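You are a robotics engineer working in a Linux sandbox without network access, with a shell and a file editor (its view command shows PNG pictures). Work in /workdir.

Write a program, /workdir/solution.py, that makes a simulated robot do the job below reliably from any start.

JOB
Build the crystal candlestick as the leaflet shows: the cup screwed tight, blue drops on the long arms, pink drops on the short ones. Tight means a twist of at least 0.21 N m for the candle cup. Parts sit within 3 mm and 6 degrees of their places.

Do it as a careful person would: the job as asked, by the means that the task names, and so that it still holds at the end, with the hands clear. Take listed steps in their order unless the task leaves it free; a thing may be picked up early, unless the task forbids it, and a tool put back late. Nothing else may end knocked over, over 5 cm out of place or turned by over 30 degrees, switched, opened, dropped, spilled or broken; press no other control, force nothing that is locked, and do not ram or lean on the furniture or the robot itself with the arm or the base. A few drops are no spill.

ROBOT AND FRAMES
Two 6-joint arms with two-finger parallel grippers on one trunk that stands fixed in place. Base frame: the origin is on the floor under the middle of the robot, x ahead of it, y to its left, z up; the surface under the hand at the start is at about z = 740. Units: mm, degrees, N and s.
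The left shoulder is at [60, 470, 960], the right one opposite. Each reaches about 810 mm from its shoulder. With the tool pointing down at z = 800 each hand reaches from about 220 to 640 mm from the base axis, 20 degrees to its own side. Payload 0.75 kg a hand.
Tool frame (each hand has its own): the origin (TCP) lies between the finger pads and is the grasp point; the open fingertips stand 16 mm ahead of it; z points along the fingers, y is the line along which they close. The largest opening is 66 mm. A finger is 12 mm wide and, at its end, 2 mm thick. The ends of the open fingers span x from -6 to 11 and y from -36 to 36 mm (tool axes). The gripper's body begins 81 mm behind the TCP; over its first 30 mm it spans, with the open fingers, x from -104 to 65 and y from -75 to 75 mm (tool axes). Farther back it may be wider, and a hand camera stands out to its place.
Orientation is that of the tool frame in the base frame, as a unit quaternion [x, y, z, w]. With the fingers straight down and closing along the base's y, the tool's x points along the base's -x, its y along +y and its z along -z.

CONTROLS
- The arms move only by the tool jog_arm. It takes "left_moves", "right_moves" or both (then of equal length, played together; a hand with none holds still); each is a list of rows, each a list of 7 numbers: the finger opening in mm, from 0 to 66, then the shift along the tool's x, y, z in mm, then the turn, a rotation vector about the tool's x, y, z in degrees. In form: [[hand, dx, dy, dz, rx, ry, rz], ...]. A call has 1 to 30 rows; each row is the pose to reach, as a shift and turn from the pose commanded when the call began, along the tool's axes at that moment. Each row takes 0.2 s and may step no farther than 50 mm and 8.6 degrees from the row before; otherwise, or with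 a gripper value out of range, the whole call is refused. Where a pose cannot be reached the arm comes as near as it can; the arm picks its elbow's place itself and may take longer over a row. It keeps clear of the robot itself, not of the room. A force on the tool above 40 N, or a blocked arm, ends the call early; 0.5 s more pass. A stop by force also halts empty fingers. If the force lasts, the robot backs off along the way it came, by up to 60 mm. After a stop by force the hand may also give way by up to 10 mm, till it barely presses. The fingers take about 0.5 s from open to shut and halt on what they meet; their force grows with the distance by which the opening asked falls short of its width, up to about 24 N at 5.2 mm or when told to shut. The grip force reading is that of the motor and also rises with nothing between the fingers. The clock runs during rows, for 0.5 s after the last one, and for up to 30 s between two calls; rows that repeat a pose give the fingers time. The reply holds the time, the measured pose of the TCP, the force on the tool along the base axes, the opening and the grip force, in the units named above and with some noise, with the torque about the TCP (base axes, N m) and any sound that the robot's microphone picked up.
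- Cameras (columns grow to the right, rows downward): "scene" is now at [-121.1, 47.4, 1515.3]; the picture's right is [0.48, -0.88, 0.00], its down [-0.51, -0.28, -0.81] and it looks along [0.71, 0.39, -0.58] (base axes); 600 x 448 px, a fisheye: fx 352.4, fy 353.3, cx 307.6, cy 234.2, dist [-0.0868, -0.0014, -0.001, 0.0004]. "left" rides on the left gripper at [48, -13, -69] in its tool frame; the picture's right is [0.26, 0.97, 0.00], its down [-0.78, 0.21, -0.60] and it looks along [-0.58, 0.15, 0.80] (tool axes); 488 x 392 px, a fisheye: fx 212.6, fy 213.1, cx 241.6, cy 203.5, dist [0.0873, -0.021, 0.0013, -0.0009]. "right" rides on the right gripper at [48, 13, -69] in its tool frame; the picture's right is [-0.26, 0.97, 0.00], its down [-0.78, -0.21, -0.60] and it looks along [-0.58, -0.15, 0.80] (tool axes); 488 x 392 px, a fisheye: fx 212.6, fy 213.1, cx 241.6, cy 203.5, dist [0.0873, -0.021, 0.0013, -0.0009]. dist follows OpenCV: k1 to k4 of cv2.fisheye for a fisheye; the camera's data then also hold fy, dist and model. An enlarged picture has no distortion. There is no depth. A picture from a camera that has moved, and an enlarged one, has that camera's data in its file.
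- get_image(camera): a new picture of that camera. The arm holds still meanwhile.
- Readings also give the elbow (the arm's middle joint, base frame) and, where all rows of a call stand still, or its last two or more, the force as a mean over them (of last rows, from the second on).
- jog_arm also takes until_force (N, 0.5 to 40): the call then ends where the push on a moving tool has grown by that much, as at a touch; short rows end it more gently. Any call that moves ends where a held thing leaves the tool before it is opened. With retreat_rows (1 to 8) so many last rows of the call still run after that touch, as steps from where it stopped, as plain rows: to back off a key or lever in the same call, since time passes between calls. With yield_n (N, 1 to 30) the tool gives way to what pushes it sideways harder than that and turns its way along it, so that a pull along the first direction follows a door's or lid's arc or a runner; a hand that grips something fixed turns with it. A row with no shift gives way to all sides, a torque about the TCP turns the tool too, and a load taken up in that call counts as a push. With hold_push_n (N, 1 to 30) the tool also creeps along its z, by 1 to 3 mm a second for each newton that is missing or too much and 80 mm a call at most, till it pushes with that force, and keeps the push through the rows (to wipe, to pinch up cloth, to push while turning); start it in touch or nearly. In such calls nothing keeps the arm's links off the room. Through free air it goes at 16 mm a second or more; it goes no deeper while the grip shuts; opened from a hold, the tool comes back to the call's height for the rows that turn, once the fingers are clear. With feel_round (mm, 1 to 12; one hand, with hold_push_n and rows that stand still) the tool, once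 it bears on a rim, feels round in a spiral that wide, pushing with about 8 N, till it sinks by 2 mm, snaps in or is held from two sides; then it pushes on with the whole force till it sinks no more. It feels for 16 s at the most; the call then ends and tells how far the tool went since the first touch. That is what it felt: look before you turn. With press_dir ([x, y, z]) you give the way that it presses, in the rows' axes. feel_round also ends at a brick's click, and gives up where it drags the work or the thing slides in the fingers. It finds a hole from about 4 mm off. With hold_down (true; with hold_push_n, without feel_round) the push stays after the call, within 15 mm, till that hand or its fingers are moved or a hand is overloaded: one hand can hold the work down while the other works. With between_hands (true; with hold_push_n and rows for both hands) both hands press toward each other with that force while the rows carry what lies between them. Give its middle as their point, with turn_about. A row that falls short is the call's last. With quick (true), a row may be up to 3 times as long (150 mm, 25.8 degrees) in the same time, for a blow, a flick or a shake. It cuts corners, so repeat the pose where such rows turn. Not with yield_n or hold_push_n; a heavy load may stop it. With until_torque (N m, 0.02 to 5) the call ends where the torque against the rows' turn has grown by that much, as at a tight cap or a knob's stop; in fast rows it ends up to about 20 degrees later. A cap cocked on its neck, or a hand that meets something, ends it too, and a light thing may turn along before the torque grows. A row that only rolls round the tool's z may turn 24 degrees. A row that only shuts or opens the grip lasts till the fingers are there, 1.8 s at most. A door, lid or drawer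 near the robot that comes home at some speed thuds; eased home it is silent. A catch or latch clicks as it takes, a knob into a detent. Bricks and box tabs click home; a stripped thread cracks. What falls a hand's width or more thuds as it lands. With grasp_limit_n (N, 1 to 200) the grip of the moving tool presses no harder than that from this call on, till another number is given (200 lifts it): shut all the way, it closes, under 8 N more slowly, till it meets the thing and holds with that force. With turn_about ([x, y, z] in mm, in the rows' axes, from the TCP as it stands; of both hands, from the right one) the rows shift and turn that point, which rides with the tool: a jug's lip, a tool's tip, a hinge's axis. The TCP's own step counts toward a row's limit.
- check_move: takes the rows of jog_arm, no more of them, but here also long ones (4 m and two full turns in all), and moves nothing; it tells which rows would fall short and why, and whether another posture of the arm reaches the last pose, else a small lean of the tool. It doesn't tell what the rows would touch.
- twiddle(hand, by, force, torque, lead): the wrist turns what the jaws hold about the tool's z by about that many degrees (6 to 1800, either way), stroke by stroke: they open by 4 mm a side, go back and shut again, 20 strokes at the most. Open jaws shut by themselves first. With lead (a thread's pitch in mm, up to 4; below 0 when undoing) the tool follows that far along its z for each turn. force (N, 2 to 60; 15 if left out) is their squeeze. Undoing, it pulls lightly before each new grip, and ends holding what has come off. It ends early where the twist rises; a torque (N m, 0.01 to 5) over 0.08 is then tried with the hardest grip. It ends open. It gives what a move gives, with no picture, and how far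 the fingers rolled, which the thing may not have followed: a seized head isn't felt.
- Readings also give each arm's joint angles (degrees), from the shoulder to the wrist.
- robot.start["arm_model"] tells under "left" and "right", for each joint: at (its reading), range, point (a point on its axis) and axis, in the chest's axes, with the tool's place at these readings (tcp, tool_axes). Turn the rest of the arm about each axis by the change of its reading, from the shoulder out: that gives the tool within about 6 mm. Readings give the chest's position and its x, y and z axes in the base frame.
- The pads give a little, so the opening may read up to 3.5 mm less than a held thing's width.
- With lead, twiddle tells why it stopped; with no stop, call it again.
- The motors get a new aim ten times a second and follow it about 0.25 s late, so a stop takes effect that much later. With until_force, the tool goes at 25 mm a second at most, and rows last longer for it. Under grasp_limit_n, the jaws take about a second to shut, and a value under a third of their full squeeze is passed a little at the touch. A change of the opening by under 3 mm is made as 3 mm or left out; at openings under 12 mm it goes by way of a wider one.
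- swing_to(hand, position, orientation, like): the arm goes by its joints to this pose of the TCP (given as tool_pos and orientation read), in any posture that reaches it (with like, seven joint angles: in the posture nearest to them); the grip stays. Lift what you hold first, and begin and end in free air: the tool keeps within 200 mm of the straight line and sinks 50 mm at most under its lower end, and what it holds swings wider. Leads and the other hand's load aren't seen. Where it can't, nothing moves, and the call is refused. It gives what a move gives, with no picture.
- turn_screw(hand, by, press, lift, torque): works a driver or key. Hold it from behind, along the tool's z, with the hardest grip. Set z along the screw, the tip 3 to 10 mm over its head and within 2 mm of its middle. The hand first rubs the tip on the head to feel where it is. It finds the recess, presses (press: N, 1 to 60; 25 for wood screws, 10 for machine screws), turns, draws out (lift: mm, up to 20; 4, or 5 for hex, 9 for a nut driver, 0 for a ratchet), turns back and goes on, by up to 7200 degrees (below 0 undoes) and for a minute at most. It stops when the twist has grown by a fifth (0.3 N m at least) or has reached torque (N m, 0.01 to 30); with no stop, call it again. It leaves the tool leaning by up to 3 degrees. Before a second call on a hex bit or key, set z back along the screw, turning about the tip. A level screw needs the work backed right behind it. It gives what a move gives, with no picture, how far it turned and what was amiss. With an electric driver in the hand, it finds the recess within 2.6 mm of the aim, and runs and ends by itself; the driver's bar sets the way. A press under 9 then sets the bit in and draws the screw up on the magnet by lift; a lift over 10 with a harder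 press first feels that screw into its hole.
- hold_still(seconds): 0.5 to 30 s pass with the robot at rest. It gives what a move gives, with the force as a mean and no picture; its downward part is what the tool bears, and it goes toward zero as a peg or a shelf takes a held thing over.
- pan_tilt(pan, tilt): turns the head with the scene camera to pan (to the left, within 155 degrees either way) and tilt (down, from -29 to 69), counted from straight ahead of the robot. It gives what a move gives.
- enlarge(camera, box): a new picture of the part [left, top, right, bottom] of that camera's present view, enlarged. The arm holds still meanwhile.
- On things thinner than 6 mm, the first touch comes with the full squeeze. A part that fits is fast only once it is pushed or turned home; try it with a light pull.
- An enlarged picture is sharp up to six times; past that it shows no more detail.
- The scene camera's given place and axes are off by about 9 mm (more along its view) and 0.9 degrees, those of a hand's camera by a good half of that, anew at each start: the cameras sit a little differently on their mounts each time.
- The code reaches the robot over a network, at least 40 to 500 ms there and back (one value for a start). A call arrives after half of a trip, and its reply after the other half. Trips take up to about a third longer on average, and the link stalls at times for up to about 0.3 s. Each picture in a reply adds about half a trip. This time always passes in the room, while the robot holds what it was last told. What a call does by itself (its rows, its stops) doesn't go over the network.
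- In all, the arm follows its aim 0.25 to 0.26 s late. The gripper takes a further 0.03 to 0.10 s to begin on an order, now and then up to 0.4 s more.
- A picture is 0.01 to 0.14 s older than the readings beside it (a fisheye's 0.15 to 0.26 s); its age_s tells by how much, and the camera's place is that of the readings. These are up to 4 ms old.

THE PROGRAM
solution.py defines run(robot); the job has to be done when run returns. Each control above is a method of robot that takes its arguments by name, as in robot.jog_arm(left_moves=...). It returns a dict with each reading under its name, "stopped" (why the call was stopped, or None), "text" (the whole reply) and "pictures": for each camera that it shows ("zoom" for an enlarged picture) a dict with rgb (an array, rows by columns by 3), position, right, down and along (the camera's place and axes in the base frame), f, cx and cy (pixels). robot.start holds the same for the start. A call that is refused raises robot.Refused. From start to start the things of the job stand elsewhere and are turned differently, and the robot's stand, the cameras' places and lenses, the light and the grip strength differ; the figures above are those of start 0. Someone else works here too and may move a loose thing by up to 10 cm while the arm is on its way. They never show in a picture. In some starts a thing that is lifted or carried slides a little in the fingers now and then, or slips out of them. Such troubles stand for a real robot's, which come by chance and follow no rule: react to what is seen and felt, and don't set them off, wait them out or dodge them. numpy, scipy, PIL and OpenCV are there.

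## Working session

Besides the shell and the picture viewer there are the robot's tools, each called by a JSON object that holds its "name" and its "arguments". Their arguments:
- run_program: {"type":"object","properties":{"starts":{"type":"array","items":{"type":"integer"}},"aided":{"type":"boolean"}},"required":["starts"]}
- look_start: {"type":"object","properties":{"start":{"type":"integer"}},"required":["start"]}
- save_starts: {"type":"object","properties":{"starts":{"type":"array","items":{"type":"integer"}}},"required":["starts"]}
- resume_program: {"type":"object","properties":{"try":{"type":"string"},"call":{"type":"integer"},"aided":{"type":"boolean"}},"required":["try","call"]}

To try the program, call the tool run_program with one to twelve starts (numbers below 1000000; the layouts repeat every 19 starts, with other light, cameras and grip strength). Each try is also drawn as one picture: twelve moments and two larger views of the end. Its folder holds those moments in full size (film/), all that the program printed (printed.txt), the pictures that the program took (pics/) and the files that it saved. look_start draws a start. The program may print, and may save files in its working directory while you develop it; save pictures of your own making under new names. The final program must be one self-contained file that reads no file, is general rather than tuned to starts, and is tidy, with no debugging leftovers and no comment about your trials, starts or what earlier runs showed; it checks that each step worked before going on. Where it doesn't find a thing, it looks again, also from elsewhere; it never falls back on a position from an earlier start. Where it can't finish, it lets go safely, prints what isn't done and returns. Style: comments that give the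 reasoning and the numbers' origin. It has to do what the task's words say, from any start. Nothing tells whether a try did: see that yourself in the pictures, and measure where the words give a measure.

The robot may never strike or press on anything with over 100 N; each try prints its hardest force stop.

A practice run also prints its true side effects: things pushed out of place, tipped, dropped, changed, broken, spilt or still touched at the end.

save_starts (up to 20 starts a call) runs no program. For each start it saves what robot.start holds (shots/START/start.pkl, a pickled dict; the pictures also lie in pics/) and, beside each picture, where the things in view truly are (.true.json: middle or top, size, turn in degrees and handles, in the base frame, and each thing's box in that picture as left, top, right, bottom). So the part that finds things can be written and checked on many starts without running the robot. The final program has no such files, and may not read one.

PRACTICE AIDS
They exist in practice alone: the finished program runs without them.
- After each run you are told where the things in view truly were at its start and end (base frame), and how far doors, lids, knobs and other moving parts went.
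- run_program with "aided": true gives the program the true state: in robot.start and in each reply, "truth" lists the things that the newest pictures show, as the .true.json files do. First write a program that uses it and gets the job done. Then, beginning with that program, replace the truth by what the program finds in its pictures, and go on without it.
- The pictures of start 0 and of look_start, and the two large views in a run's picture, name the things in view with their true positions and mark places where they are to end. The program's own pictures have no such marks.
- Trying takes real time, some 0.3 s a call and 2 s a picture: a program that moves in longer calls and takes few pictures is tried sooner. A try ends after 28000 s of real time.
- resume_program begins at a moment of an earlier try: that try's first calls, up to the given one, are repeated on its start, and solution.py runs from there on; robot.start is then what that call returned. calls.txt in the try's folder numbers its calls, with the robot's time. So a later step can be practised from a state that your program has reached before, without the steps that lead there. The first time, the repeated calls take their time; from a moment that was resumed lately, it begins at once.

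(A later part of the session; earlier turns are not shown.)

```bash
cd /workdir && cat src/g_plan.py src/h_bench.py
```

```text
# ---------------------------------------------------------------- choosing grips and places

SPARE = 20.0        # how much wider than a part the fingers open
# The least that a plan leaves: mm round the fingers, mm round the rest of the arm, and degrees of
# the elbow's range. Once under way, the barest will do.
CLEARANCE, BAREST = (3, 8, 10), (0, 2, 2)
TILTS = np.array([0, 10, 20, 30, 40, 50, -12, -25]) * DEG


def opening_for(kind):
    return min(OPEN, GRIPS[kind][2] + (14 if kind in DROP_HEIGHT else SPARE))


def grip_pose(kind, yaw, tilt):
    """The tool's pose in the part's frame."""
    height, ahead, _ = GRIPS[kind]
    axes = tool_axes(yaw, tilt)
    return frame(height * Z - ahead * axes[:, 2], axes)


def strain(hand, tool, elbow_room):
    """A cost of this pose for the arm: nearly stretched, wrist near its limits; else infinite."""
    q = joints_for(hand.name, tool)
    room = np.minimum(q - JOINT_LOW, JOINT_HIGH - q) / DEG
    if room.min() < 0 or room[2] < elbow_room:
        return np.inf
    return np.maximum(0, 1 - room / [10, 10, 35, 40, 20, 40]) ** 2 @ [3, 3, 5, 3, 3, 3] + abs(q[5]) / 3


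def pose_cost(hand, tools, points, opening, least=CLEARANCE):
    """The worst strain and crowding over these tool poses; infinite if one is barred."""
    cost = max(strain(hand, tool, least[2]) for tool in tools)
    if np.isinf(cost):
        return cost
    gaps = np.min([hand.room(tool, points, opening) for tool in tools], axis=0)
    if (gaps < least[:2]).any():
        return np.inf
    return cost + 3 * (np.maximum(0, 1 - gaps / [12, 25]) ** 2).sum()


def backed(tool, distance):
    """The tool drawn back along its fingers."""
    return shifted(tool, -distance * tool[:3, 2])


def ways_to_take(hands, thing):
    """Yields (cost, hand, yaw, tilt) of each grip with which the thing can be taken and lifted."""
    points = hands[0].world.obstacles([thing])
    yaws = (0, np.pi) if thing.kind in DROP_HEIGHT else np.arange(24) * 15 * DEG
    for tilt, hand, yaw in itertools.product(TILTS, hands, yaws):
        tool = thing.pose @ grip_pose(thing.kind, yaw, tilt)
        cost = pose_cost(hand, [tool, backed(tool, 50), shifted(tool, 30 * Z)], points,
                         opening_for(thing.kind))
        if np.isfinite(cost):
            yield cost + abs(tilt) + (tilt < 0) / 2, hand, yaw, tilt


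def ease_of_taking(hands, thing):
    """The cost of the best grip, capped; the search ends at the first that is good enough."""
    least = 20.0
    for way in ways_to_take(hands, thing):
        least = min(least, way[0])
        if least < 2.5:
            return 2.5
    return least


def best_setting(hand, kind, grip, poses, rise, skip=()):
    """Of these poses for a part held by this grip, the easiest to come down on: (cost, pose)."""
    points = hand.world.obstacles(skip)
    costs = [pose_cost(hand, [pose @ grip, shifted(pose @ grip, rise * Z)], points, opening_for(kind))
             for pose in poses]
    return (min(costs), poses[int(np.argmin(costs))]) if poses else (np.inf, None)


def best_way(hands, thing, goals, rise):
    """The hand and grip that best serve both to take the thing and to set it into a goal."""
    best, least, onward = None, np.inf, {}
    for cost, hand, yaw, tilt in sorted(ways_to_take(hands, thing), key=lambda way: way[0]):
        if cost >= least:
            break
        grip = grip_pose(thing.kind, yaw, tilt)
        # Goals are turned in even steps, and grips that differ by such a step fare alike.
        key = hand, tilt, round(yaw / DEG) % (360 // len(goals))
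        if key not in onward:
            onward[key] = best_setting(hand, thing.kind, grip, goals, rise, [thing])[0]
        if cost + onward[key] < least:
            best, least = (hand, grip), cost + onward[key]
    return best


def viewpoints(hand, point, distance):
    """Easy tool poses that point at this point from that far, well clear of everything."""
    points, outward = hand.world.obstacles(), heading(point - SHOULDER[hand.name])
    tools = [backed(frame(point, tool_axes(outward + yaw * DEG, tilt * DEG)), distance)
             for tilt in (20, 0, 40) for yaw in (0, -30, 30, -60, 60)]
    return [tool for tool in tools if pose_cost(hand, [tool], points, OPEN, (35, 40, 10)) < 4]


def turned(place, step=15, first=0.0):
    return [upright(place, first + angle * DEG) for angle in range(0, 360, step)]


def distance_to_stretch(points, first, second):
    """Level distances between points and the stretches from first to second; these broadcast."""
    run, off = (second - first)[..., :2], (points - first)[..., :2]
    share = np.clip((off * run).sum(-1) / ((run * run).sum(-1) + 1e-9), 0, 1)
    return np.linalg.norm(off - share[..., None] * run, axis=-1)


def level_distance(points, place):
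    return np.linalg.norm((points - place)[..., :2], axis=-1)


# How far from the stem a loose part has to stand, so that the hand's body (75 to 104 mm round the
# TCP) can fetch it past what is built by then: the bare stem, or the crown with its 84 mm arms.
ELBOW_ROOM = {'round bead': 115, 'long bead': 115, 'crown': 170, 'cup': 170, 'candle': 160}


def building_site(world, table):
    """Where to build, and the loose parts that have to be set aside first.

    The left hand has to get over the stem with its fingers straight down, to screw the cup on,
    and the right hand has to bring the drops to it.
    """
    foot = world.all('foot')[0]
    inland = cv2.distanceTransform(np.pad(table, 1).astype(np.uint8), cv2.DIST_L2, 3)[1:-1, 1:-1] * CELL
    places = np.vstack([foot.place, GRID[(inland > 80) & (GRID[..., 0] > 300)]])
    left, right = (level_distance(places, SHOULDER[side]) for side in SIDES)
    cost = (np.maximum(0, left - 500) / 35) ** 2 + (np.maximum(0, right - 590) / 45) ** 2
    cost += 100 * ((left > 555) | (right > 700) | (left < 330)) + level_distance(places, foot.place) / 200
    cost[1:] += 1.5
    in_way = {}
    for thing in world.things:
        away = level_distance(places, thing.place)
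        if isinstance(thing, Holder):
            ends = carry(thing.pose, [[-73, 0, 0], [73, 0, 0]])
            passing = np.min([distance_to_stretch(ends[0] + share * (ends[1] - ends[0]), foot.place, places)
                              for share in np.linspace(0, 1, 6)], axis=0)
            now = distance_to_stretch(foot.place, *ends)
            cost += 100 * (passing < min(105, now - 2))
            cost += (np.maximum(0, 195 - distance_to_stretch(places, *ends)) / 15) ** 2
        elif thing.kind in ELBOW_ROOM and not thing.built_in:
            passing = distance_to_stretch(thing.place, foot.place, places)
            now = level_distance(thing.place, foot.place)
            in_way[thing] = ((away < ELBOW_ROOM[thing.kind])
                             | (passing < min(RADIUS['foot'] + RADIUS[thing.kind] + 10, now - 1)))
            cost += 4 * in_way[thing]
    best = cost.argmin()
    DBG.say('site', places[best], 'cost', cost[best], 'left', left[best], 'right', right[best], [t.kind for t in in_way if in_way[t][best]])  #D
    return places[best], [thing for thing in in_way if in_way[thing][best]]


def spare_places(world, table, thing, site):
    """Places to set the thing aside, the best first: clear of the building site, of the foot's way
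    there and of all else."""
    inland = cv2.distanceTransform(np.pad(table, 1).astype(np.uint8), cv2.DIST_L2, 3)[1:-1, 1:-1] * CELL
    radius = RADIUS[thing.kind]
    places = GRID[::3, ::3][inland[::3, ::3] > radius + 25]
    foot = world.all('foot')[0]
    places = places[(level_distance(places, site) > ELBOW_ROOM[thing.kind] + 12)
                    & (distance_to_stretch(places, foot.place, site) > RADIUS['foot'] + radius + 20)]
    others = world.obstacles([thing])[::3]
    room = np.array([level_distance(others, place).min() for place in places]) - radius
    reach = np.minimum(*(level_distance(places, shoulder) for shoulder in SHOULDER.values()))
    cost = ((np.maximum(0, 60 - room) / 12) ** 2 + (np.maximum(0, reach - 520) / 50) ** 2
            + level_distance(places, thing.place) / 300 + 100 * (room < 20))
    # Of the best few places, prefer those where it doesn't bar the way to its neighbours.
    hands, tried, stood = list(world.arms.values()), [], (thing.base, thing.parent)
    while len(tried) < 8 and cost.min(initial=100) < 100:
        place, own = places[cost.argmin()], cost.min()
        cost[level_distance(places, place) < 45] = 100
        near = [other for other in world.things if other.kind in GRIPS and other is not thing
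                and not other.built_in and level_distance(other.place, place) < 220]
        thing.base, thing.parent = NOWHERE, None
        own -= sum(ease_of_taking(hands, other) for other in near)
        thing.base = upright(place)
        tried.append((own + sum(ease_of_taking(hands, other) for other in near + [thing]), place))
    thing.base, thing.parent = stood
    return [place for _, place in sorted(tried, key=lambda pair: pair[0])]


# ---------------------------------------------------------------- taking and setting down

# Doubt (mm, degrees) about a part that was left alone for a while, and about one just let go.
LEFT_ALONE, LET_GO = spread([3, 3, 0], [0, 0, 2]), STANDING + spread([2, 2, 0], [0, 0, 3])
# Doubt about a part in the fingers, in the tool's axes: the pads fix y, but not x and z.
IN_FINGERS, SLID = spread([1, 0.4, 1], [1, 2, 1]), spread([4, 0.5, 4], [2, 8, 2])
FOOT_MASS = 0.5
SEARCH_SPOTS = block((290, 520), (0, 230, -230), [TABLE])


class Bench:
    """Both hands and the head camera at the table: finds parts, takes them and sets them down."""

    def __init__(self, robot):
        self.robot, self.world, self.table, self.site = robot, World(), None, None
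        self.head = HeadCamera(self.world.errors, robot.start['pictures']['scene'])
        self.hands = [Hand(robot, self.world, side) for side in SIDES]
        self.world.arms = dict(zip(SIDES, self.hands))

    def part(self, kind):
        return self.world.all(kind)[0]

    def loose(self):
        """All that should be on the table by itself; an empty holder is of no more concern."""
        return [thing for thing in self.world.things if not thing.parent and thing.marks()[0] and thing.kind in MARKS]

    def overview(self):
        for hand in self.hands:
            hand.park()
        return Survey(self.world, panorama(self.robot, self.head))

    def find_all(self):
        self.robot.pan_tilt(pan=0, tilt=45)
        self.head.given = camera_pose(self.robot.get_image(camera='scene')['pictures']['scene'])
        for hand in self.hands:
            hand.swing(hand.joints_to(hand.parking()))
            hand.parked = True
        survey = self.overview()
        for kind in MARKS:
            survey.find(self.part(kind))
        survey.map_table()
        for hand in self.hands:
            self.calibrate(hand)
        for thing in self.loose():
            if thing.missing:
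                self.search(thing, survey)
        # By now it is better known where the head camera is.
        self.table = survey.map_table()

    def calibrate(self, hand):
        """Looks at the parts from very different postures, which brings out the arm's errors."""
        known = [thing for thing in self.loose() if not thing.missing]
        own = self.part('crown' if hand.name == 'left' else 'blue holder')
        spots = [thing.place for thing in (own, self.part('foot')) if thing in known]
        views = ([tool for spot in spots for tool in viewpoints(hand, spot + 40 * Z, 190)]
                 or viewpoints(hand, SEARCH_SPOTS[0], 260))
        joints = np.array([joints_for(hand.name, tool) for tool in views])
        apart = np.full(len(views), 10.0)
        for count in range(min(5, len(views))):
            pick = int(apart.argmax())
            apart = np.minimum(
                apart, np.linalg.norm((joints - joints[pick]) * [2, 2, 2, 1, 1, 0.7], axis=1))
            self.reach(hand, views[pick])
            if count < 2:
                hand.look_at_fingers()
            seen = [thing for thing in known if hand.sees(thing.place + 20 * Z)]
            seen.sort(key=lambda thing: np.linalg.norm(thing.place - hand.eye[:3, 3])
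                      - 2 * RADIUS[thing.kind])
            for thing in seen[:3]:
                hand.look(thing)
        DBG.say('zeros', self.world.errors.x[hand.zeros] / DEG, 'camera', self.world.errors.x[hand.camera] / spread(1, 1))  #D

    def look_again(self):
        """Finds anew whatever the head camera no longer sees where it was."""
        survey = self.overview()
        gone = []
        for thing in self.loose():
            thing.loosen(LEFT_ALONE)
            if thing.missing or not self.world.fit(survey.picture, thing):
                gone.append(thing)
        for thing in [thing for thing in gone if not survey.find(thing)]:
            self.search(thing, survey)

    def search(self, thing, survey):
        """With the hands' cameras: where it was, where the head sees its colour, then all over."""
        DBG.step('search', thing.kind)  #D
        spots = [thing.place] * (not thing.missing) + list(survey.sightings(thing, 2))
        for spot in spots + list(SEARCH_SPOTS):
            hand = self.nearer_hand(spot)
            for tool in viewpoints(hand, spot, 220)[:4:3]:
                self.reach(hand, tool)
                if not thing.missing and hand.sees(thing.place) and hand.look(thing):
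                    return
                if Survey(self.world, hand.picture(spot[None], 170)).find(thing):
                    return
        thing.put(NOWHERE, STANDING)

    def nearer_hand(self, place):
        return min(self.hands, key=lambda hand: level_distance(place, SHOULDER[hand.name]))

    def reach(self, hand, tool):
        for other in self.hands:
            if other is not hand:
                other.park()
        hand.travel(tool)

    def sight(self, hand, thing):
        if not hand.look(thing):
            thing.root.loosen(2 * LEFT_ALONE)
            if not hand.look(thing):
                raise Setback(f'the {thing.name} is not where it was')

    def confirm(self, hand, thing):
        """Makes sure that a part just let go has stayed, if need be by looks from elsewhere."""
        if hand.look(thing):
            return
        thing.loosen(spread(2, 3))
        for tool in viewpoints(hand, carry(thing.pose, HULLS[thing.kind].centre), 150)[::3]:
            self.reach(hand, tool)
            if hand.look(thing):
                return
        thing.put(NOWHERE, STANDING)
        raise Setback(f'the {thing.name} has not stayed where it was put')

    def take(self, hand, thing, grip):
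        """Closes in on the thing with a look at each stage, and grips it."""
        DBG.step('take', thing.kind, hand.name, 'tilt', lean_of(frame(axes=-grip[:3, :3])) / DEG)  #D
        hand.grip = opening_for(thing.kind)
        self.reach(hand, backed(thing.pose @ grip, 100 if thing.kind == 'foot' else 75))
        thing.loosen(LEFT_ALONE)
        for distance in (30, 0):
            self.sight(hand, thing)
            if min(hand.room(thing.pose @ grip, self.world.obstacles([thing]), hand.grip)) < 0:
                raise Setback(f'the {thing.name} has to be taken in another way')
            hand.move(backed(thing.pose @ grip, distance))
        hand.look(thing)
        hand.settle(thing.pose @ grip, 1.5)
        hand.fingers(0)
        DBG.say('   width', hand.opening)  #D
        if not hand.grips(thing.kind):
            raise Setback(f'the fingers shut to {hand.opening:.0f} mm on the {thing.name}')
        # The pads have pushed it to their middle and set its axis parallel to them.
        own = inverse(hand.tool) @ thing.pose
        own[:3, :3] = turn(own[1, 2] * np.cross(Y, own[:3, 2])) @ own[:3, :3]
        own[1, 3] -= carry(own, thing.pivot)[1]
        thing.put(own, IN_FINGERS, hand)
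        hand.held, hand.payload = thing, FOOT_MASS * (thing.kind == 'foot')

    def check_hold(self, hand):
        """Looks how the part sits in the fingers now; it may have slid or swung on the pads."""
        thing = hand.held
        thing.loosen(IN_FINGERS / 2)
        if not hand.grips(thing.kind):
            raise Setback(f'the {thing.name} has slipped out')
        if hand.look(thing, least=0.6):
            return
        picture, pads = hand.picture_of(thing, margin=25), frame(carry(thing.own, thing.pivot))
        swung = [pads @ frame(axes=turn(angle * DEG * Y)) @ inverse(pads) @ thing.own
                 for angle in range(-45, 46, 15)]
        _, own = self.world.best_fit(picture, thing, swung, SLID)
        if own is None:
            raise Setback(f'the {thing.name} is not seen in the fingers')
        thing.put(own, SLID / 2, hand)
        self.world.fit(picture, thing)

    def let_go(self, hand, pose, doubt, parent=None):
        """Opens the fingers; the part is then expected in this pose."""
        thing, hand.held, hand.payload = hand.held, None, 0.0
        thing.put(pose, doubt, parent)
        hand.fingers(opening_for(thing.kind))

    def fetch(self, thing, goals, rise):
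        """Takes the thing so that it can be set into one of the goals; None if no grip serves."""
        if thing.missing:
            raise Setback(f'the {thing.name} is nowhere to be seen')
        way = best_way(self.hands, thing, goals, rise)
        if not way:
            return None
        hand, grip = way
        self.take(hand, thing, grip)
        hand.move(shifted(hand.tool, 15 * Z if thing.kind == 'foot' else 30 * Z), learn=False)
        return hand

    def set_down(self, hand, goals, holder=None):
        """Onto the table or into a holder. The heavy foot is kept just over the table."""
        thing = hand.held
        DBG.step('set down', thing.kind)  #D
        _, goal = best_setting(hand, thing.kind, inverse(thing.own), goals, 30)

        def tool(height):
            return shifted(goal, height * Z) @ inverse(thing.own)

        if thing.kind == 'foot':
            hand.move(tool(15), learn=False)
        else:
            self.reach(hand, tool(35))
        self.check_hold(hand)
        if holder:
            hand.settle(tool(25))
        hand.move(tool(5), 0.3, learn=False)
        hand.payload = 0.0
        hand.move(tool(-2), 0.15, learn=False)
        if holder:
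            self.let_go(hand, inverse(holder.pose) @ goal, 2 * IN_HOLE, holder)
        else:
            self.let_go(hand, on_table(thing.pose), LET_GO)
        hand.move(backed(hand.tool, 100 if thing.kind == 'foot' else 60))
        self.confirm(hand, thing)

    def set_aside(self, thing):
        """A drop goes back into a free hole, anything else to a free place on the table."""
        holder = self.part(thing.kind + ' holder') if thing.kind in DROP_HEIGHT else None
        if holder:
            choices = [turned(carry(holder.pose, hole[:3, 3]), 180, holder.yaw) for hole in HOLES
                       if all(level_distance(drop.own[:3, 3], hole[:3, 3]) > 20
                              for drop in holder.marks()[1])]
        else:
            choices = [turned(place)
                       for place in spare_places(self.world, self.table, thing, self.site)]
        for goals in choices:
            hand = thing.hand or self.fetch(thing, goals, 35)
            if hand and np.isfinite(best_setting(hand, thing.kind, inverse(thing.own), goals, 35)[0]):
                return self.set_down(hand, goals, holder)
        raise Setback(f'there is no place to set the {thing.name} aside')

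    def withdraw(self, hand):
        """Out of whatever it was at: straight up with a part, straight back without."""
        thing, foot = hand.held, self.part('foot')
        hand.fingers(hand.grip)
        if thing and not hand.grips(thing.kind):
            hand.held, hand.payload = None, 0.0
            thing.put(on_table(thing.pose) if thing is foot else NOWHERE, LET_GO)
        if hand.held is foot:
            self.set_down(hand, [on_table(foot.pose)])
        elif hand.held:
            outward = carry(thing.pose, thing.pivot) - foot.place
            away = np.hypot(*outward[:2])
            if away < ARM_LENGTH.get(thing.kind, 0) + 5 and abs(outward[2] - CROWN_SEAT) < 15:
                # Its ring may be on a hook: over the end post and off it.
                hand.move(shifted(hand.tool, (CROWN_SEAT + 4 - outward[2]) * Z), 0.12, learn=False)
                hand.move(shifted(hand.tool, 30 * level(heading(outward))), 0.12, learn=False)
            rise = max(30, (away < 30) * (TABLE + STEM_TOP + 40 - thing.place[2]))
            hand.move(shifted(hand.tool, rise * Z), 0.3, learn=False)
        elif not hand.parked:
            hand.fingers(min(OPEN, max(hand.grip, hand.opening + 14)))
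            if min(hand.room(hand.tool, self.world.obstacles())) < 30:
                hand.move(backed(hand.tool, 50), 0.3, learn=False)

    def recover(self):
        """After a setback: hands clear, all parts found again, and nothing held."""
        for hand in self.hands:
            self.withdraw(hand)
        self.look_again()
        for hand in self.hands:
            if hand.held:
                self.set_aside(hand.held)
```

```bash
cd /workdir && cat src/i_job.py
```

```text
# ---------------------------------------------------------------- the leaflet's steps

# Heights over the table of a part's underside: where it first meets the candlestick, and where
# it comes to sit. The cup stops on its thread's first turn, 4 mm over the crown's hub.
CUP_SEAT = CROWN_SEAT + HUB_HEIGHT
MEETS = {'round bead': STEM_TOP, 'long bead': STEM_TOP, 'crown': STEM_TOP, 'cup': STEM_TOP,
         'candle': CUP_SEAT + 31}
SEAT = {'round bead': COLLAR_TOP, 'long bead': COLLAR_TOP + 42, 'crown': CROWN_SEAT,
        'cup': CUP_SEAT + 4, 'candle': CUP_SEAT + 14}
STEM_END = lathe([(8, 110), (8, STEM_TOP)], 4)
PITCH = 1.0
ON_HOOK = spread([1.5, 1.5, 0.5], 3)      # doubt about a drop just hung
BEFORE_HOOK = 30, 20      # where a ring starts for its hook: this far beyond it and this high
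# N m: a little over the 0.21 asked for, and so much over it that one reading leaves no doubt.
TIGHT, AMPLY_TIGHT = 0.22, 0.27


def on_hook(colour, hook, beyond=-8.0, height=-4.5, flip=0.0):
    """A drop's pose in the crown's frame, its ring's centre that far beyond the arm's end and that
    high. Left out, they give the middle of the notch, where the ring rests on the arm."""
    outward = hook * 45 * DEG
    return upright((ARM_LENGTH[colour] + beyond) * level(outward)
                   + (height + RING_RADIUS - DROP_HEIGHT[colour]) * Z, outward + flip)


def hanging_cost(hand, colour, crown, hook, flip, grip, points, least=CLEARANCE):
    """The cost of bringing a drop to this hook with this grip, and of leaving it there."""
    seated, before = (crown.pose @ on_hook(colour, hook, *where, flip) for where in ((-8, -4), BEFORE_HOOK))
    if PLATFORM.distance(before[:3, 3]) < 25:
        return np.inf
    return pose_cost(hand, [seated @ grip, before @ grip, backed(seated @ grip, 45)], points,
                     opening_for(colour), least)


class Job(Bench):

    def __init__(self, robot):
        super().__init__(robot)
        self.tightened = 0.0

    def place_foot(self):
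        foot = self.part('foot')
        if foot.missing:
            raise Setback('the foot is nowhere to be seen')
        self.site, in_way = building_site(self.world, self.table)
        for thing in in_way:
            self.set_aside(thing)
        if level_distance(self.site, foot.place) > 5:
            goals = turned(self.site)
            hand = self.fetch(foot, goals, 15)
            if not hand:
                raise Setback('the foot is out of reach')
            self.set_down(hand, goals)

    def foot_placed(self):
        return self.site is not None and (self.part('long bead').built_in or
                                          level_distance(self.part('foot').place, self.site) < 25)

    def sight_candlestick(self, hand, turned=False):
        """Finds it by the crown once that is on."""
        foot, crown = self.part('foot'), self.part('crown')
        foot.loosen(LEFT_ALONE)
        if not crown.built_in:
            return self.sight(hand, foot)
        picture = hand.picture_of(crown, margin=5 + 20 * turned)
        # Even with long and short arms mixed up, over half of the crown's outline fits.
        if not turned and self.world.fit(picture, crown, 0.8):
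            return
        poses = [upright(foot.place, foot.yaw + angle * DEG) for angle in range(-45, 45, 10)]
        _, pose = self.world.best_fit(picture, crown, poses, LET_GO + LEFT_ALONE, 0.6, foot)
        if pose is None:
            raise Setback('the candlestick is not where it was')
        # Quarter turns leave the crown alike; the drops that hang on it tell them apart.
        drops = [thing for thing in self.world.things if thing.parent is crown]
        merits = {}
        for yaw in heading(pose[:, 0]) + np.arange(4) * 90 * DEG:
            expected = np.cos(yaw - heading(poses[4][:, 0]))
            foot.put(upright(on_table(pose)[:3, 3], yaw), LET_GO)
            merits[yaw] = 0.2 * expected + sum(self.world.colour_share(picture, d) for d in drops)
        DBG.say('   quarters', np.array(list(merits.values())), 'off by', wrapped(max(merits, key=merits.get) - heading(poses[4][:, 0])) / DEG - 5)  #D
        foot.put(upright(foot.place, max(merits, key=merits.get)), LET_GO)
        self.world.fit(picture, crown)

    def mount(self, kind):
        """Puts a bead, the crown, the cup or the candle onto the candlestick from above."""
        thing, foot = self.part(kind), self.part('foot')
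        top, seat = MEETS[kind], SEAT[kind]
        # The stem's end would reach the gripper's body before the round bead is quite down.
        lowest = seat + 16 * (kind == 'round bead')
        goals = turned(foot.place + lowest * Z, 90 if kind == 'crown' else 15, foot.yaw)
        hand = self.fetch(thing, goals, top + 30 - lowest)
        if not hand:
            return self.set_aside(thing)    # to where it can be taken better next time
        DBG.step('bring', thing.kind)  #D
        _, goal = best_setting(hand, kind, inverse(thing.own), goals, top + 30 - lowest)
        yaw = heading(goal[:, 0]) - foot.yaw

        def tool(height, shift=0.0):
            return upright(foot.place + height * Z + shift, foot.yaw + yaw) @ inverse(thing.own)

        for attempt in range(5):
            # After two misses the aim itself is in doubt, so it is then tried round about.
            self.aim_at_stem(hand, tool, top, 1.6 * (attempt > 1) * level(attempt * 120 * DEG))
            if self.lower(hand, top, lowest):
                break
            hand.move(shifted(hand.tool, (top + 15 + TABLE - thing.place[2]) * Z), 0.3, learn=False)
        else:
            raise Setback(f'the {kind} does not go into its place')
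        self.let_go(hand, upright(seat * Z, thing.yaw - foot.yaw),
                    spread(0.3, [0.3, 0.3, 1.5]), foot)
        hand.move(shifted(hand.tool, (top + 35 - lowest) * Z))
        self.sight_candlestick(hand)
        self.confirm(hand, thing)

    def aim_at_stem(self, hand, tool, top, shift):
        """Looks at the stem past the part, from two heights, and ends 6 mm over it."""
        thing, foot, crown = hand.held, self.part('foot'), self.part('crown')
        aside = -level(heading(tool(top)[:, 0]))
        self.reach(hand, tool(top + 30, 30 * aside))
        self.check_hold(hand)
        self.sight_candlestick(hand)
        hand.move(tool(top + 12, 20 * aside))
        hand.look(*((crown,) if crown.built_in else (foot, STEM_END)))
        hand.look(thing)
        hand.move(tool(top + 6, shift), 0.3)
        hand.look(crown if crown.built_in else foot)
        hand.settle(tool(top + 6, shift), 0.7)
        DBG.mark(self, 'over ' + thing.kind)  #D

    def lower(self, hand, top, lowest):
        """Straight down in stages; False if the part stays up."""
        thing, foot = hand.held, self.part('foot')
        start = shifted(hand.tool_at(hand.wanted), (TABLE - thing.place[2]) * Z)
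        for height in sorted({max(lowest, top - 7), max(lowest, top - 20), lowest}, reverse=True):
            hand.move(shifted(start, height * Z), 0.12 if height > top - 25 else 0.3, learn=False)
            last = height == lowest and thing.kind != 'round bead'
            if last or thing.place[2] > TABLE + height + 3:
                hand.press(3, 4)
            DBG.say('   down to', height, 'is at', thing.place - foot.place, hand.reply[hand.name + '_contact_force'], DBG.rel(self, thing))  #D
            if thing.place[2] > TABLE + height + (1.8 if thing.kind == 'cup' else 4):
                return False
        return True

    def grip_cup(self, roll):
        """Grips the cup from straight above, with the wrist wound to this angle."""
        cup = self.part('cup')

        def tool(hand, rise, roll):
            q = hand.joints_to(upright(cup.place + rise * Z) @ grip_pose('cup', 0, 0))
            return hand.tool_at(np.r_[q[:5], MIRROR[hand.name] * roll])

        hand = self.nearer_hand(cup.place)
        if np.linalg.norm(hand.tool[:3, 3] - cup.place) > 45:
            hand.grip = opening_for('cup')
            self.reach(hand, tool(hand, 55, 0))
            self.sight_candlestick(hand)
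            hand.move(tool(hand, 0, 0))
        hand.roll(roll - MIRROR[hand.name] * hand.wanted[5], 22 * DEG)
        self.sight_candlestick(hand)
        hand.move(tool(hand, 0, roll), 0.3)
        hand.settle(tool(hand, 0, roll), 0.8)
        hand.fingers(0)
        if not hand.grips('cup'):
            raise Setback(f'the fingers shut to {hand.opening:.0f} mm on the cup')
        return hand

    def leave_cup(self, hand):
        hand.fingers(opening_for('cup'))
        hand.move(backed(hand.tool, 55), learn=False)

    def screw_cup(self):
        """Runs the cup down in long strokes, then tightens it in small steps.

        By its own weight the foot holds only some 0.13 N m, so the hand bears down on it as it
        turns: with 3 to 6 N, since from about 9 N the fingers slide down the cup.
        """
        cup, foot = self.part('cup'), self.part('foot')
        for _ in range(9):
            hand = self.grip_cup(-150 * DEG)
            hand.press(2)
            seated = hand.roll(300 * DEG, 6 * DEG, until_torque=0.1)['stopped']
            DBG.say('   stroke', hand.q[5] / DEG, DBG.rel(self, cup))  #D
            cup.base = upright(max(CUP_SEAT, cup.base[2, 3] - PITCH * 300 / 360) * Z)
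            if seated:
                break
            hand.fingers(opening_for('cup'))
        self.leave_cup(hand)
        cup.base = upright(CUP_SEAT * Z)
        DBG.mark(self, 'seated')  #D
        for attempt in range(8):
            hand = self.grip_cup((20 * attempt - 90) * DEG)
            hand.press(3.5 + 0.4 * attempt)
            most = 0.0
            for _ in range(16):
                hand.roll(2 * DEG, DEG)
                twist = hand.twist()
                most = max(most, twist)
                if most >= AMPLY_TIGHT or twist < most - 0.08:
                    break
            DBG.say('   tightened', most, DBG.rel(self, cup))  #D
            self.leave_cup(hand)
            self.tightened = max(self.tightened, most)
            if most >= AMPLY_TIGHT:
                return
        if self.tightened < TIGHT:
            raise Setback('the cup does not get tight')

    def turn_candlestick(self, angle):
        """By the cup and clockwise, which can only tighten it. With most of the weight taken up,
        the foot turns more easily than the cup does between the fingers."""
        DBG.step('turn by', angle / DEG)  #D
        foot, hand = self.part('foot'), self.grip_cup(-angle / 2)
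        before = hand.q[5]
        hand.press(-4)
        DBG.say('   lifted', DBG.rel(self, foot))  #D
        hand.roll(angle + 2 * DEG, 3 * DEG)
        DBG.say('   turned', DBG.rel(self, foot), hand.twist())  #D
        foot.put(upright(foot.place, foot.yaw - abs(hand.q[5] - before)), LET_GO)
        hand.press(1)
        self.leave_cup(hand)
        self.sight_candlestick(hand, turned=True)

    def way_to_hang(self, drop, hooks):
        """The best (cost, hand, grip, hook, flip) to bring this drop to one of the hooks."""
        crown, points, best = self.part('crown'), self.world.obstacles([drop]), (np.inf,)
        for cost, hand, yaw, tilt in ways_to_take(self.hands, drop):
            grip = grip_pose(drop.kind, yaw, tilt)
            for hook, flip in itertools.product(hooks, (0, np.pi)):
                total = cost + hanging_cost(hand, drop.kind, crown, hook, flip, grip, points)
                if total < best[0]:
                    best = total, hand, grip, hook, flip
        return best

    def choose_hook(self, drop):
        """First turns a free hook toward the hand, if none is within its easy reach."""
        foot = self.part('foot')
        taken = [round(heading(other.own[:3, 3]) / (45 * DEG)) % 8
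                 for other in self.world.all(drop.kind) if other.built_in]
        hooks = [hook for hook in range(drop.kind == 'pink', 8, 2) if hook not in taken]
        if self.way_to_hang(drop, hooks)[0] > 3:
            stood, costs = foot.base, {}
            for angle in np.arange(0, 290, 15) * DEG:
                foot.base = nudged(stood, np.r_[0, 0, 0, -angle * Z])
                costs[angle] = self.way_to_hang(drop, hooks)[0] + angle / 2 + (angle > 0)
            foot.base = stood
            if min(costs, key=costs.get):
                self.turn_candlestick(min(costs, key=costs.get))
        cost, *way = self.way_to_hang(drop, hooks)
        if np.isinf(cost):
            raise Setback(f'no hook is within reach for the {drop.name}')
        DBG.mark(self, 'drop cost %.1f hook %d' % (cost, way[2]))  #D
        return way

    def hang(self, colour):
        """Hangs the nearest drop of this colour."""
        drops = [drop for drop in self.world.all(colour) if not (drop.built_in or drop.missing)]
        if not drops:
            raise Setback(f'no {colour} drop is to be seen')
        drop = min(drops, key=lambda drop: drop.place[0])
        hand, grip, hook, flip = self.choose_hook(drop)
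        self.take(hand, drop, grip)
        hand.move(shifted(hand.tool, 32 * Z), 0.25)
        self.thread(hand, hook, flip)
        seat = on_hook(colour, hook, flip=flip)
        for attempt in range(4):
            DBG.say('   threaded', DBG.rel(self, drop))  #D
            hand.move(shifted(hand.tool_at(hand.wanted), -8 * Z), 0.1, learn=False)
            DBG.say('   lowered', DBG.rel(self, drop))  #D
            self.let_go(hand, seat, ON_HOOK, self.part('crown'))
            hand.move(backed(hand.tool, 45), 0.3)
            outward = self.measure_hanging(hand, drop, seat)
            # The ring slides along the notch by 4 mm either way; all else gravity sets right.
            if np.linalg.norm(outward) < 1.6 and lean_of(drop.pose) < 5 * DEG or attempt == 3:
                return
            self.take(hand, drop, grip)
            lifted = shifted(hand.tool, 7 * Z)
            hand.move(lifted, 0.12)
            hand.settle(shifted(lifted, -outward), 0.6)

    def off_seat(self, drop, seat, point):
        """How far this point of the drop lies outward, sideways and up from where it belongs."""
        crown = self.part('crown')
        off = carry(inverse(crown.pose) @ drop.pose, point) - carry(seat, point)
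        return off @ turn(heading(seat[:3, 3]) * Z)

    def look_at_hook(self, hand, drop, seat):
        """The whole crown, then arm and drop in one picture, so that the camera's errors cancel."""
        crown = self.part('crown')
        self.part('foot').loosen(LEFT_ALONE / 4)
        hand.look(crown)
        around = carry(inverse(drop.pose) @ crown.pose @ seat, lathe([(20, DROP_HEIGHT[drop.kind])], 4))
        picture = hand.picture_of(drop, np.vstack([HULLS[drop.kind].corners, around]))
        return self.world.fit(picture, crown) and self.world.fit(picture, drop)

    def thread(self, hand, hook, flip):
        """Brings the ring over the arm's end post, and ends with it 8 mm over its seat."""
        crown, drop = self.part('crown'), hand.held
        seat = on_hook(drop.kind, hook, flip=flip)

        def tool(beyond, height):
            return crown.pose @ on_hook(drop.kind, hook, beyond, height, flip) @ inverse(drop.own)

        for _ in range(3):
            self.reach(hand, tool(*BEFORE_HOOK))
            self.check_hold(hand)
            self.sight_candlestick(hand)
            if np.isinf(hanging_cost(hand, drop.kind, crown, hook, flip, inverse(drop.own),
                                     self.world.obstacles(), BAREST)):
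                raise Setback(f'the {drop.name} has to be taken anew')
            if np.linalg.norm(between(hand.tool, tool(*BEFORE_HOOK)) / spread(10, 6)) > 1:
                continue
            # The ring clears the arm's end post, 8 mm high, with its centre 4 mm up.
            hand.move(tool(10, 4), 0.3)
            self.look_at_hook(hand, drop, seat)
            hand.settle(tool(10, 4), 1.0)
            DBG.say('   before', DBG.rel(self, drop))  #D
            outside = hand.tool
            hand.move(tool(-8, 4), 0.12)
            drop.loosen(IN_FINGERS)
            if (self.look_at_hook(hand, drop, seat)
                    and (abs(self.off_seat(drop, seat, drop.pivot) - 8.5 * Z) < [4.5, 4.5, 5]).all()):
                hand.settle(tool(-8, 3), 0.8, 3)
                return
            DBG.say('   NOT THREADED', self.off_seat(drop, seat, drop.pivot), DBG.rel(self, drop))  #D
            hand.move(outside, 0.12)
            hand.move(tool(*BEFORE_HOOK), 0.3)
        raise Setback(f'the {drop.name} does not go onto its hook')

    def measure_hanging(self, hand, drop, seat):
        """How far along its arm the drop hangs off the notch's middle, as a vector.

        The hand that hung it looks along the arm, so it takes a second look from across.
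        """
        ring = carry(drop.pose, drop.pivot)
        outward = level(heading(ring - self.part('foot').place))

        def along_arm(tool):
            ray = carry(tool, hand.mount[:3, 3]) - ring
            return abs(ray @ outward) / np.linalg.norm(ray)

        seen = self.look_at_hook(hand, drop, seat)
        DBG.say('   first look', self.off_seat(drop, seat, HULLS[drop.kind].centre), lean_of(drop.pose) / DEG)  #D
        for tool in sorted(viewpoints(hand, ring, 85), key=along_arm)[:1]:
            self.reach(hand, tool)
            DBG.say('   along', along_arm(tool), 'tilt', lean_of(frame(axes=-tool[:3, :3])) / DEG)  #D
            seen = self.look_at_hook(hand, drop, seat) or seen
        if not seen:
            self.confirm(hand, drop)
        off = self.off_seat(drop, seat, DROP_HEIGHT[drop.kind] / 2 * Z)
        DBG.say('   released', off, self.off_seat(drop, seat, drop.pivot), lean_of(drop.pose) / DEG, DBG.rel(self, drop))  #D
        return off[0] * outward

    def steps(self):
        """For each step: its name, whether it is done, and how it is done."""
        yield 'find the parts', self.table is not None, self.find_all
        yield 'stand the foot within reach', self.foot_placed(), self.place_foot
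        for kind in ('round bead', 'long bead', 'crown', 'cup'):
            yield f'put on the {kind}', self.part(kind).built_in, partial(self.mount, kind)
        yield 'screw the cup tight', self.tightened >= TIGHT, self.screw_cup
        for colour, number in itertools.product(DROP_HEIGHT, range(1, 5)):
            hung = sum(drop.built_in for drop in self.world.all(colour))
            yield f'hang {colour} drop {number}', hung >= number, partial(self.hang, colour)
        yield 'put in the candle', self.part('candle').built_in, partial(self.mount, 'candle')
        yield 'take the hands away', all(hand.parked for hand in self.hands), self.overview

    def open_steps(self):
        return [(name, step) for name, done, step in self.steps() if not done]

    def attempt(self, name, action):
        try:
            action()
        except (Setback, self.robot.Refused) as why:
            print(f'Could not {name}: {why}.')
            DBG.step('SETBACK', name, why)  #D
            return False
        return True

    def build(self):
        """Always takes the first step that is not done, and each five times at the most."""
        tries = Counter()
        while self.open_steps():
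            name, step = self.open_steps()[0]
            tries[name] += 1
            if tries[name] > 5:
                break
            DBG.mark(self, name)  #D
            if not self.attempt(name, step):
                if not any(self.attempt('clear the hands', self.recover) for _ in range(3)):
                    break
        DBG.final(self)  #D
        if self.open_steps():
            print('Not done:', ', '.join(name for name, _ in self.open_steps()))
        else:
            print(f'The candlestick is built; the cup took {self.tightened:.2f} N m.')


def run(robot):
    robot = DBG.start(robot)  #D
    Job(robot).build()
```

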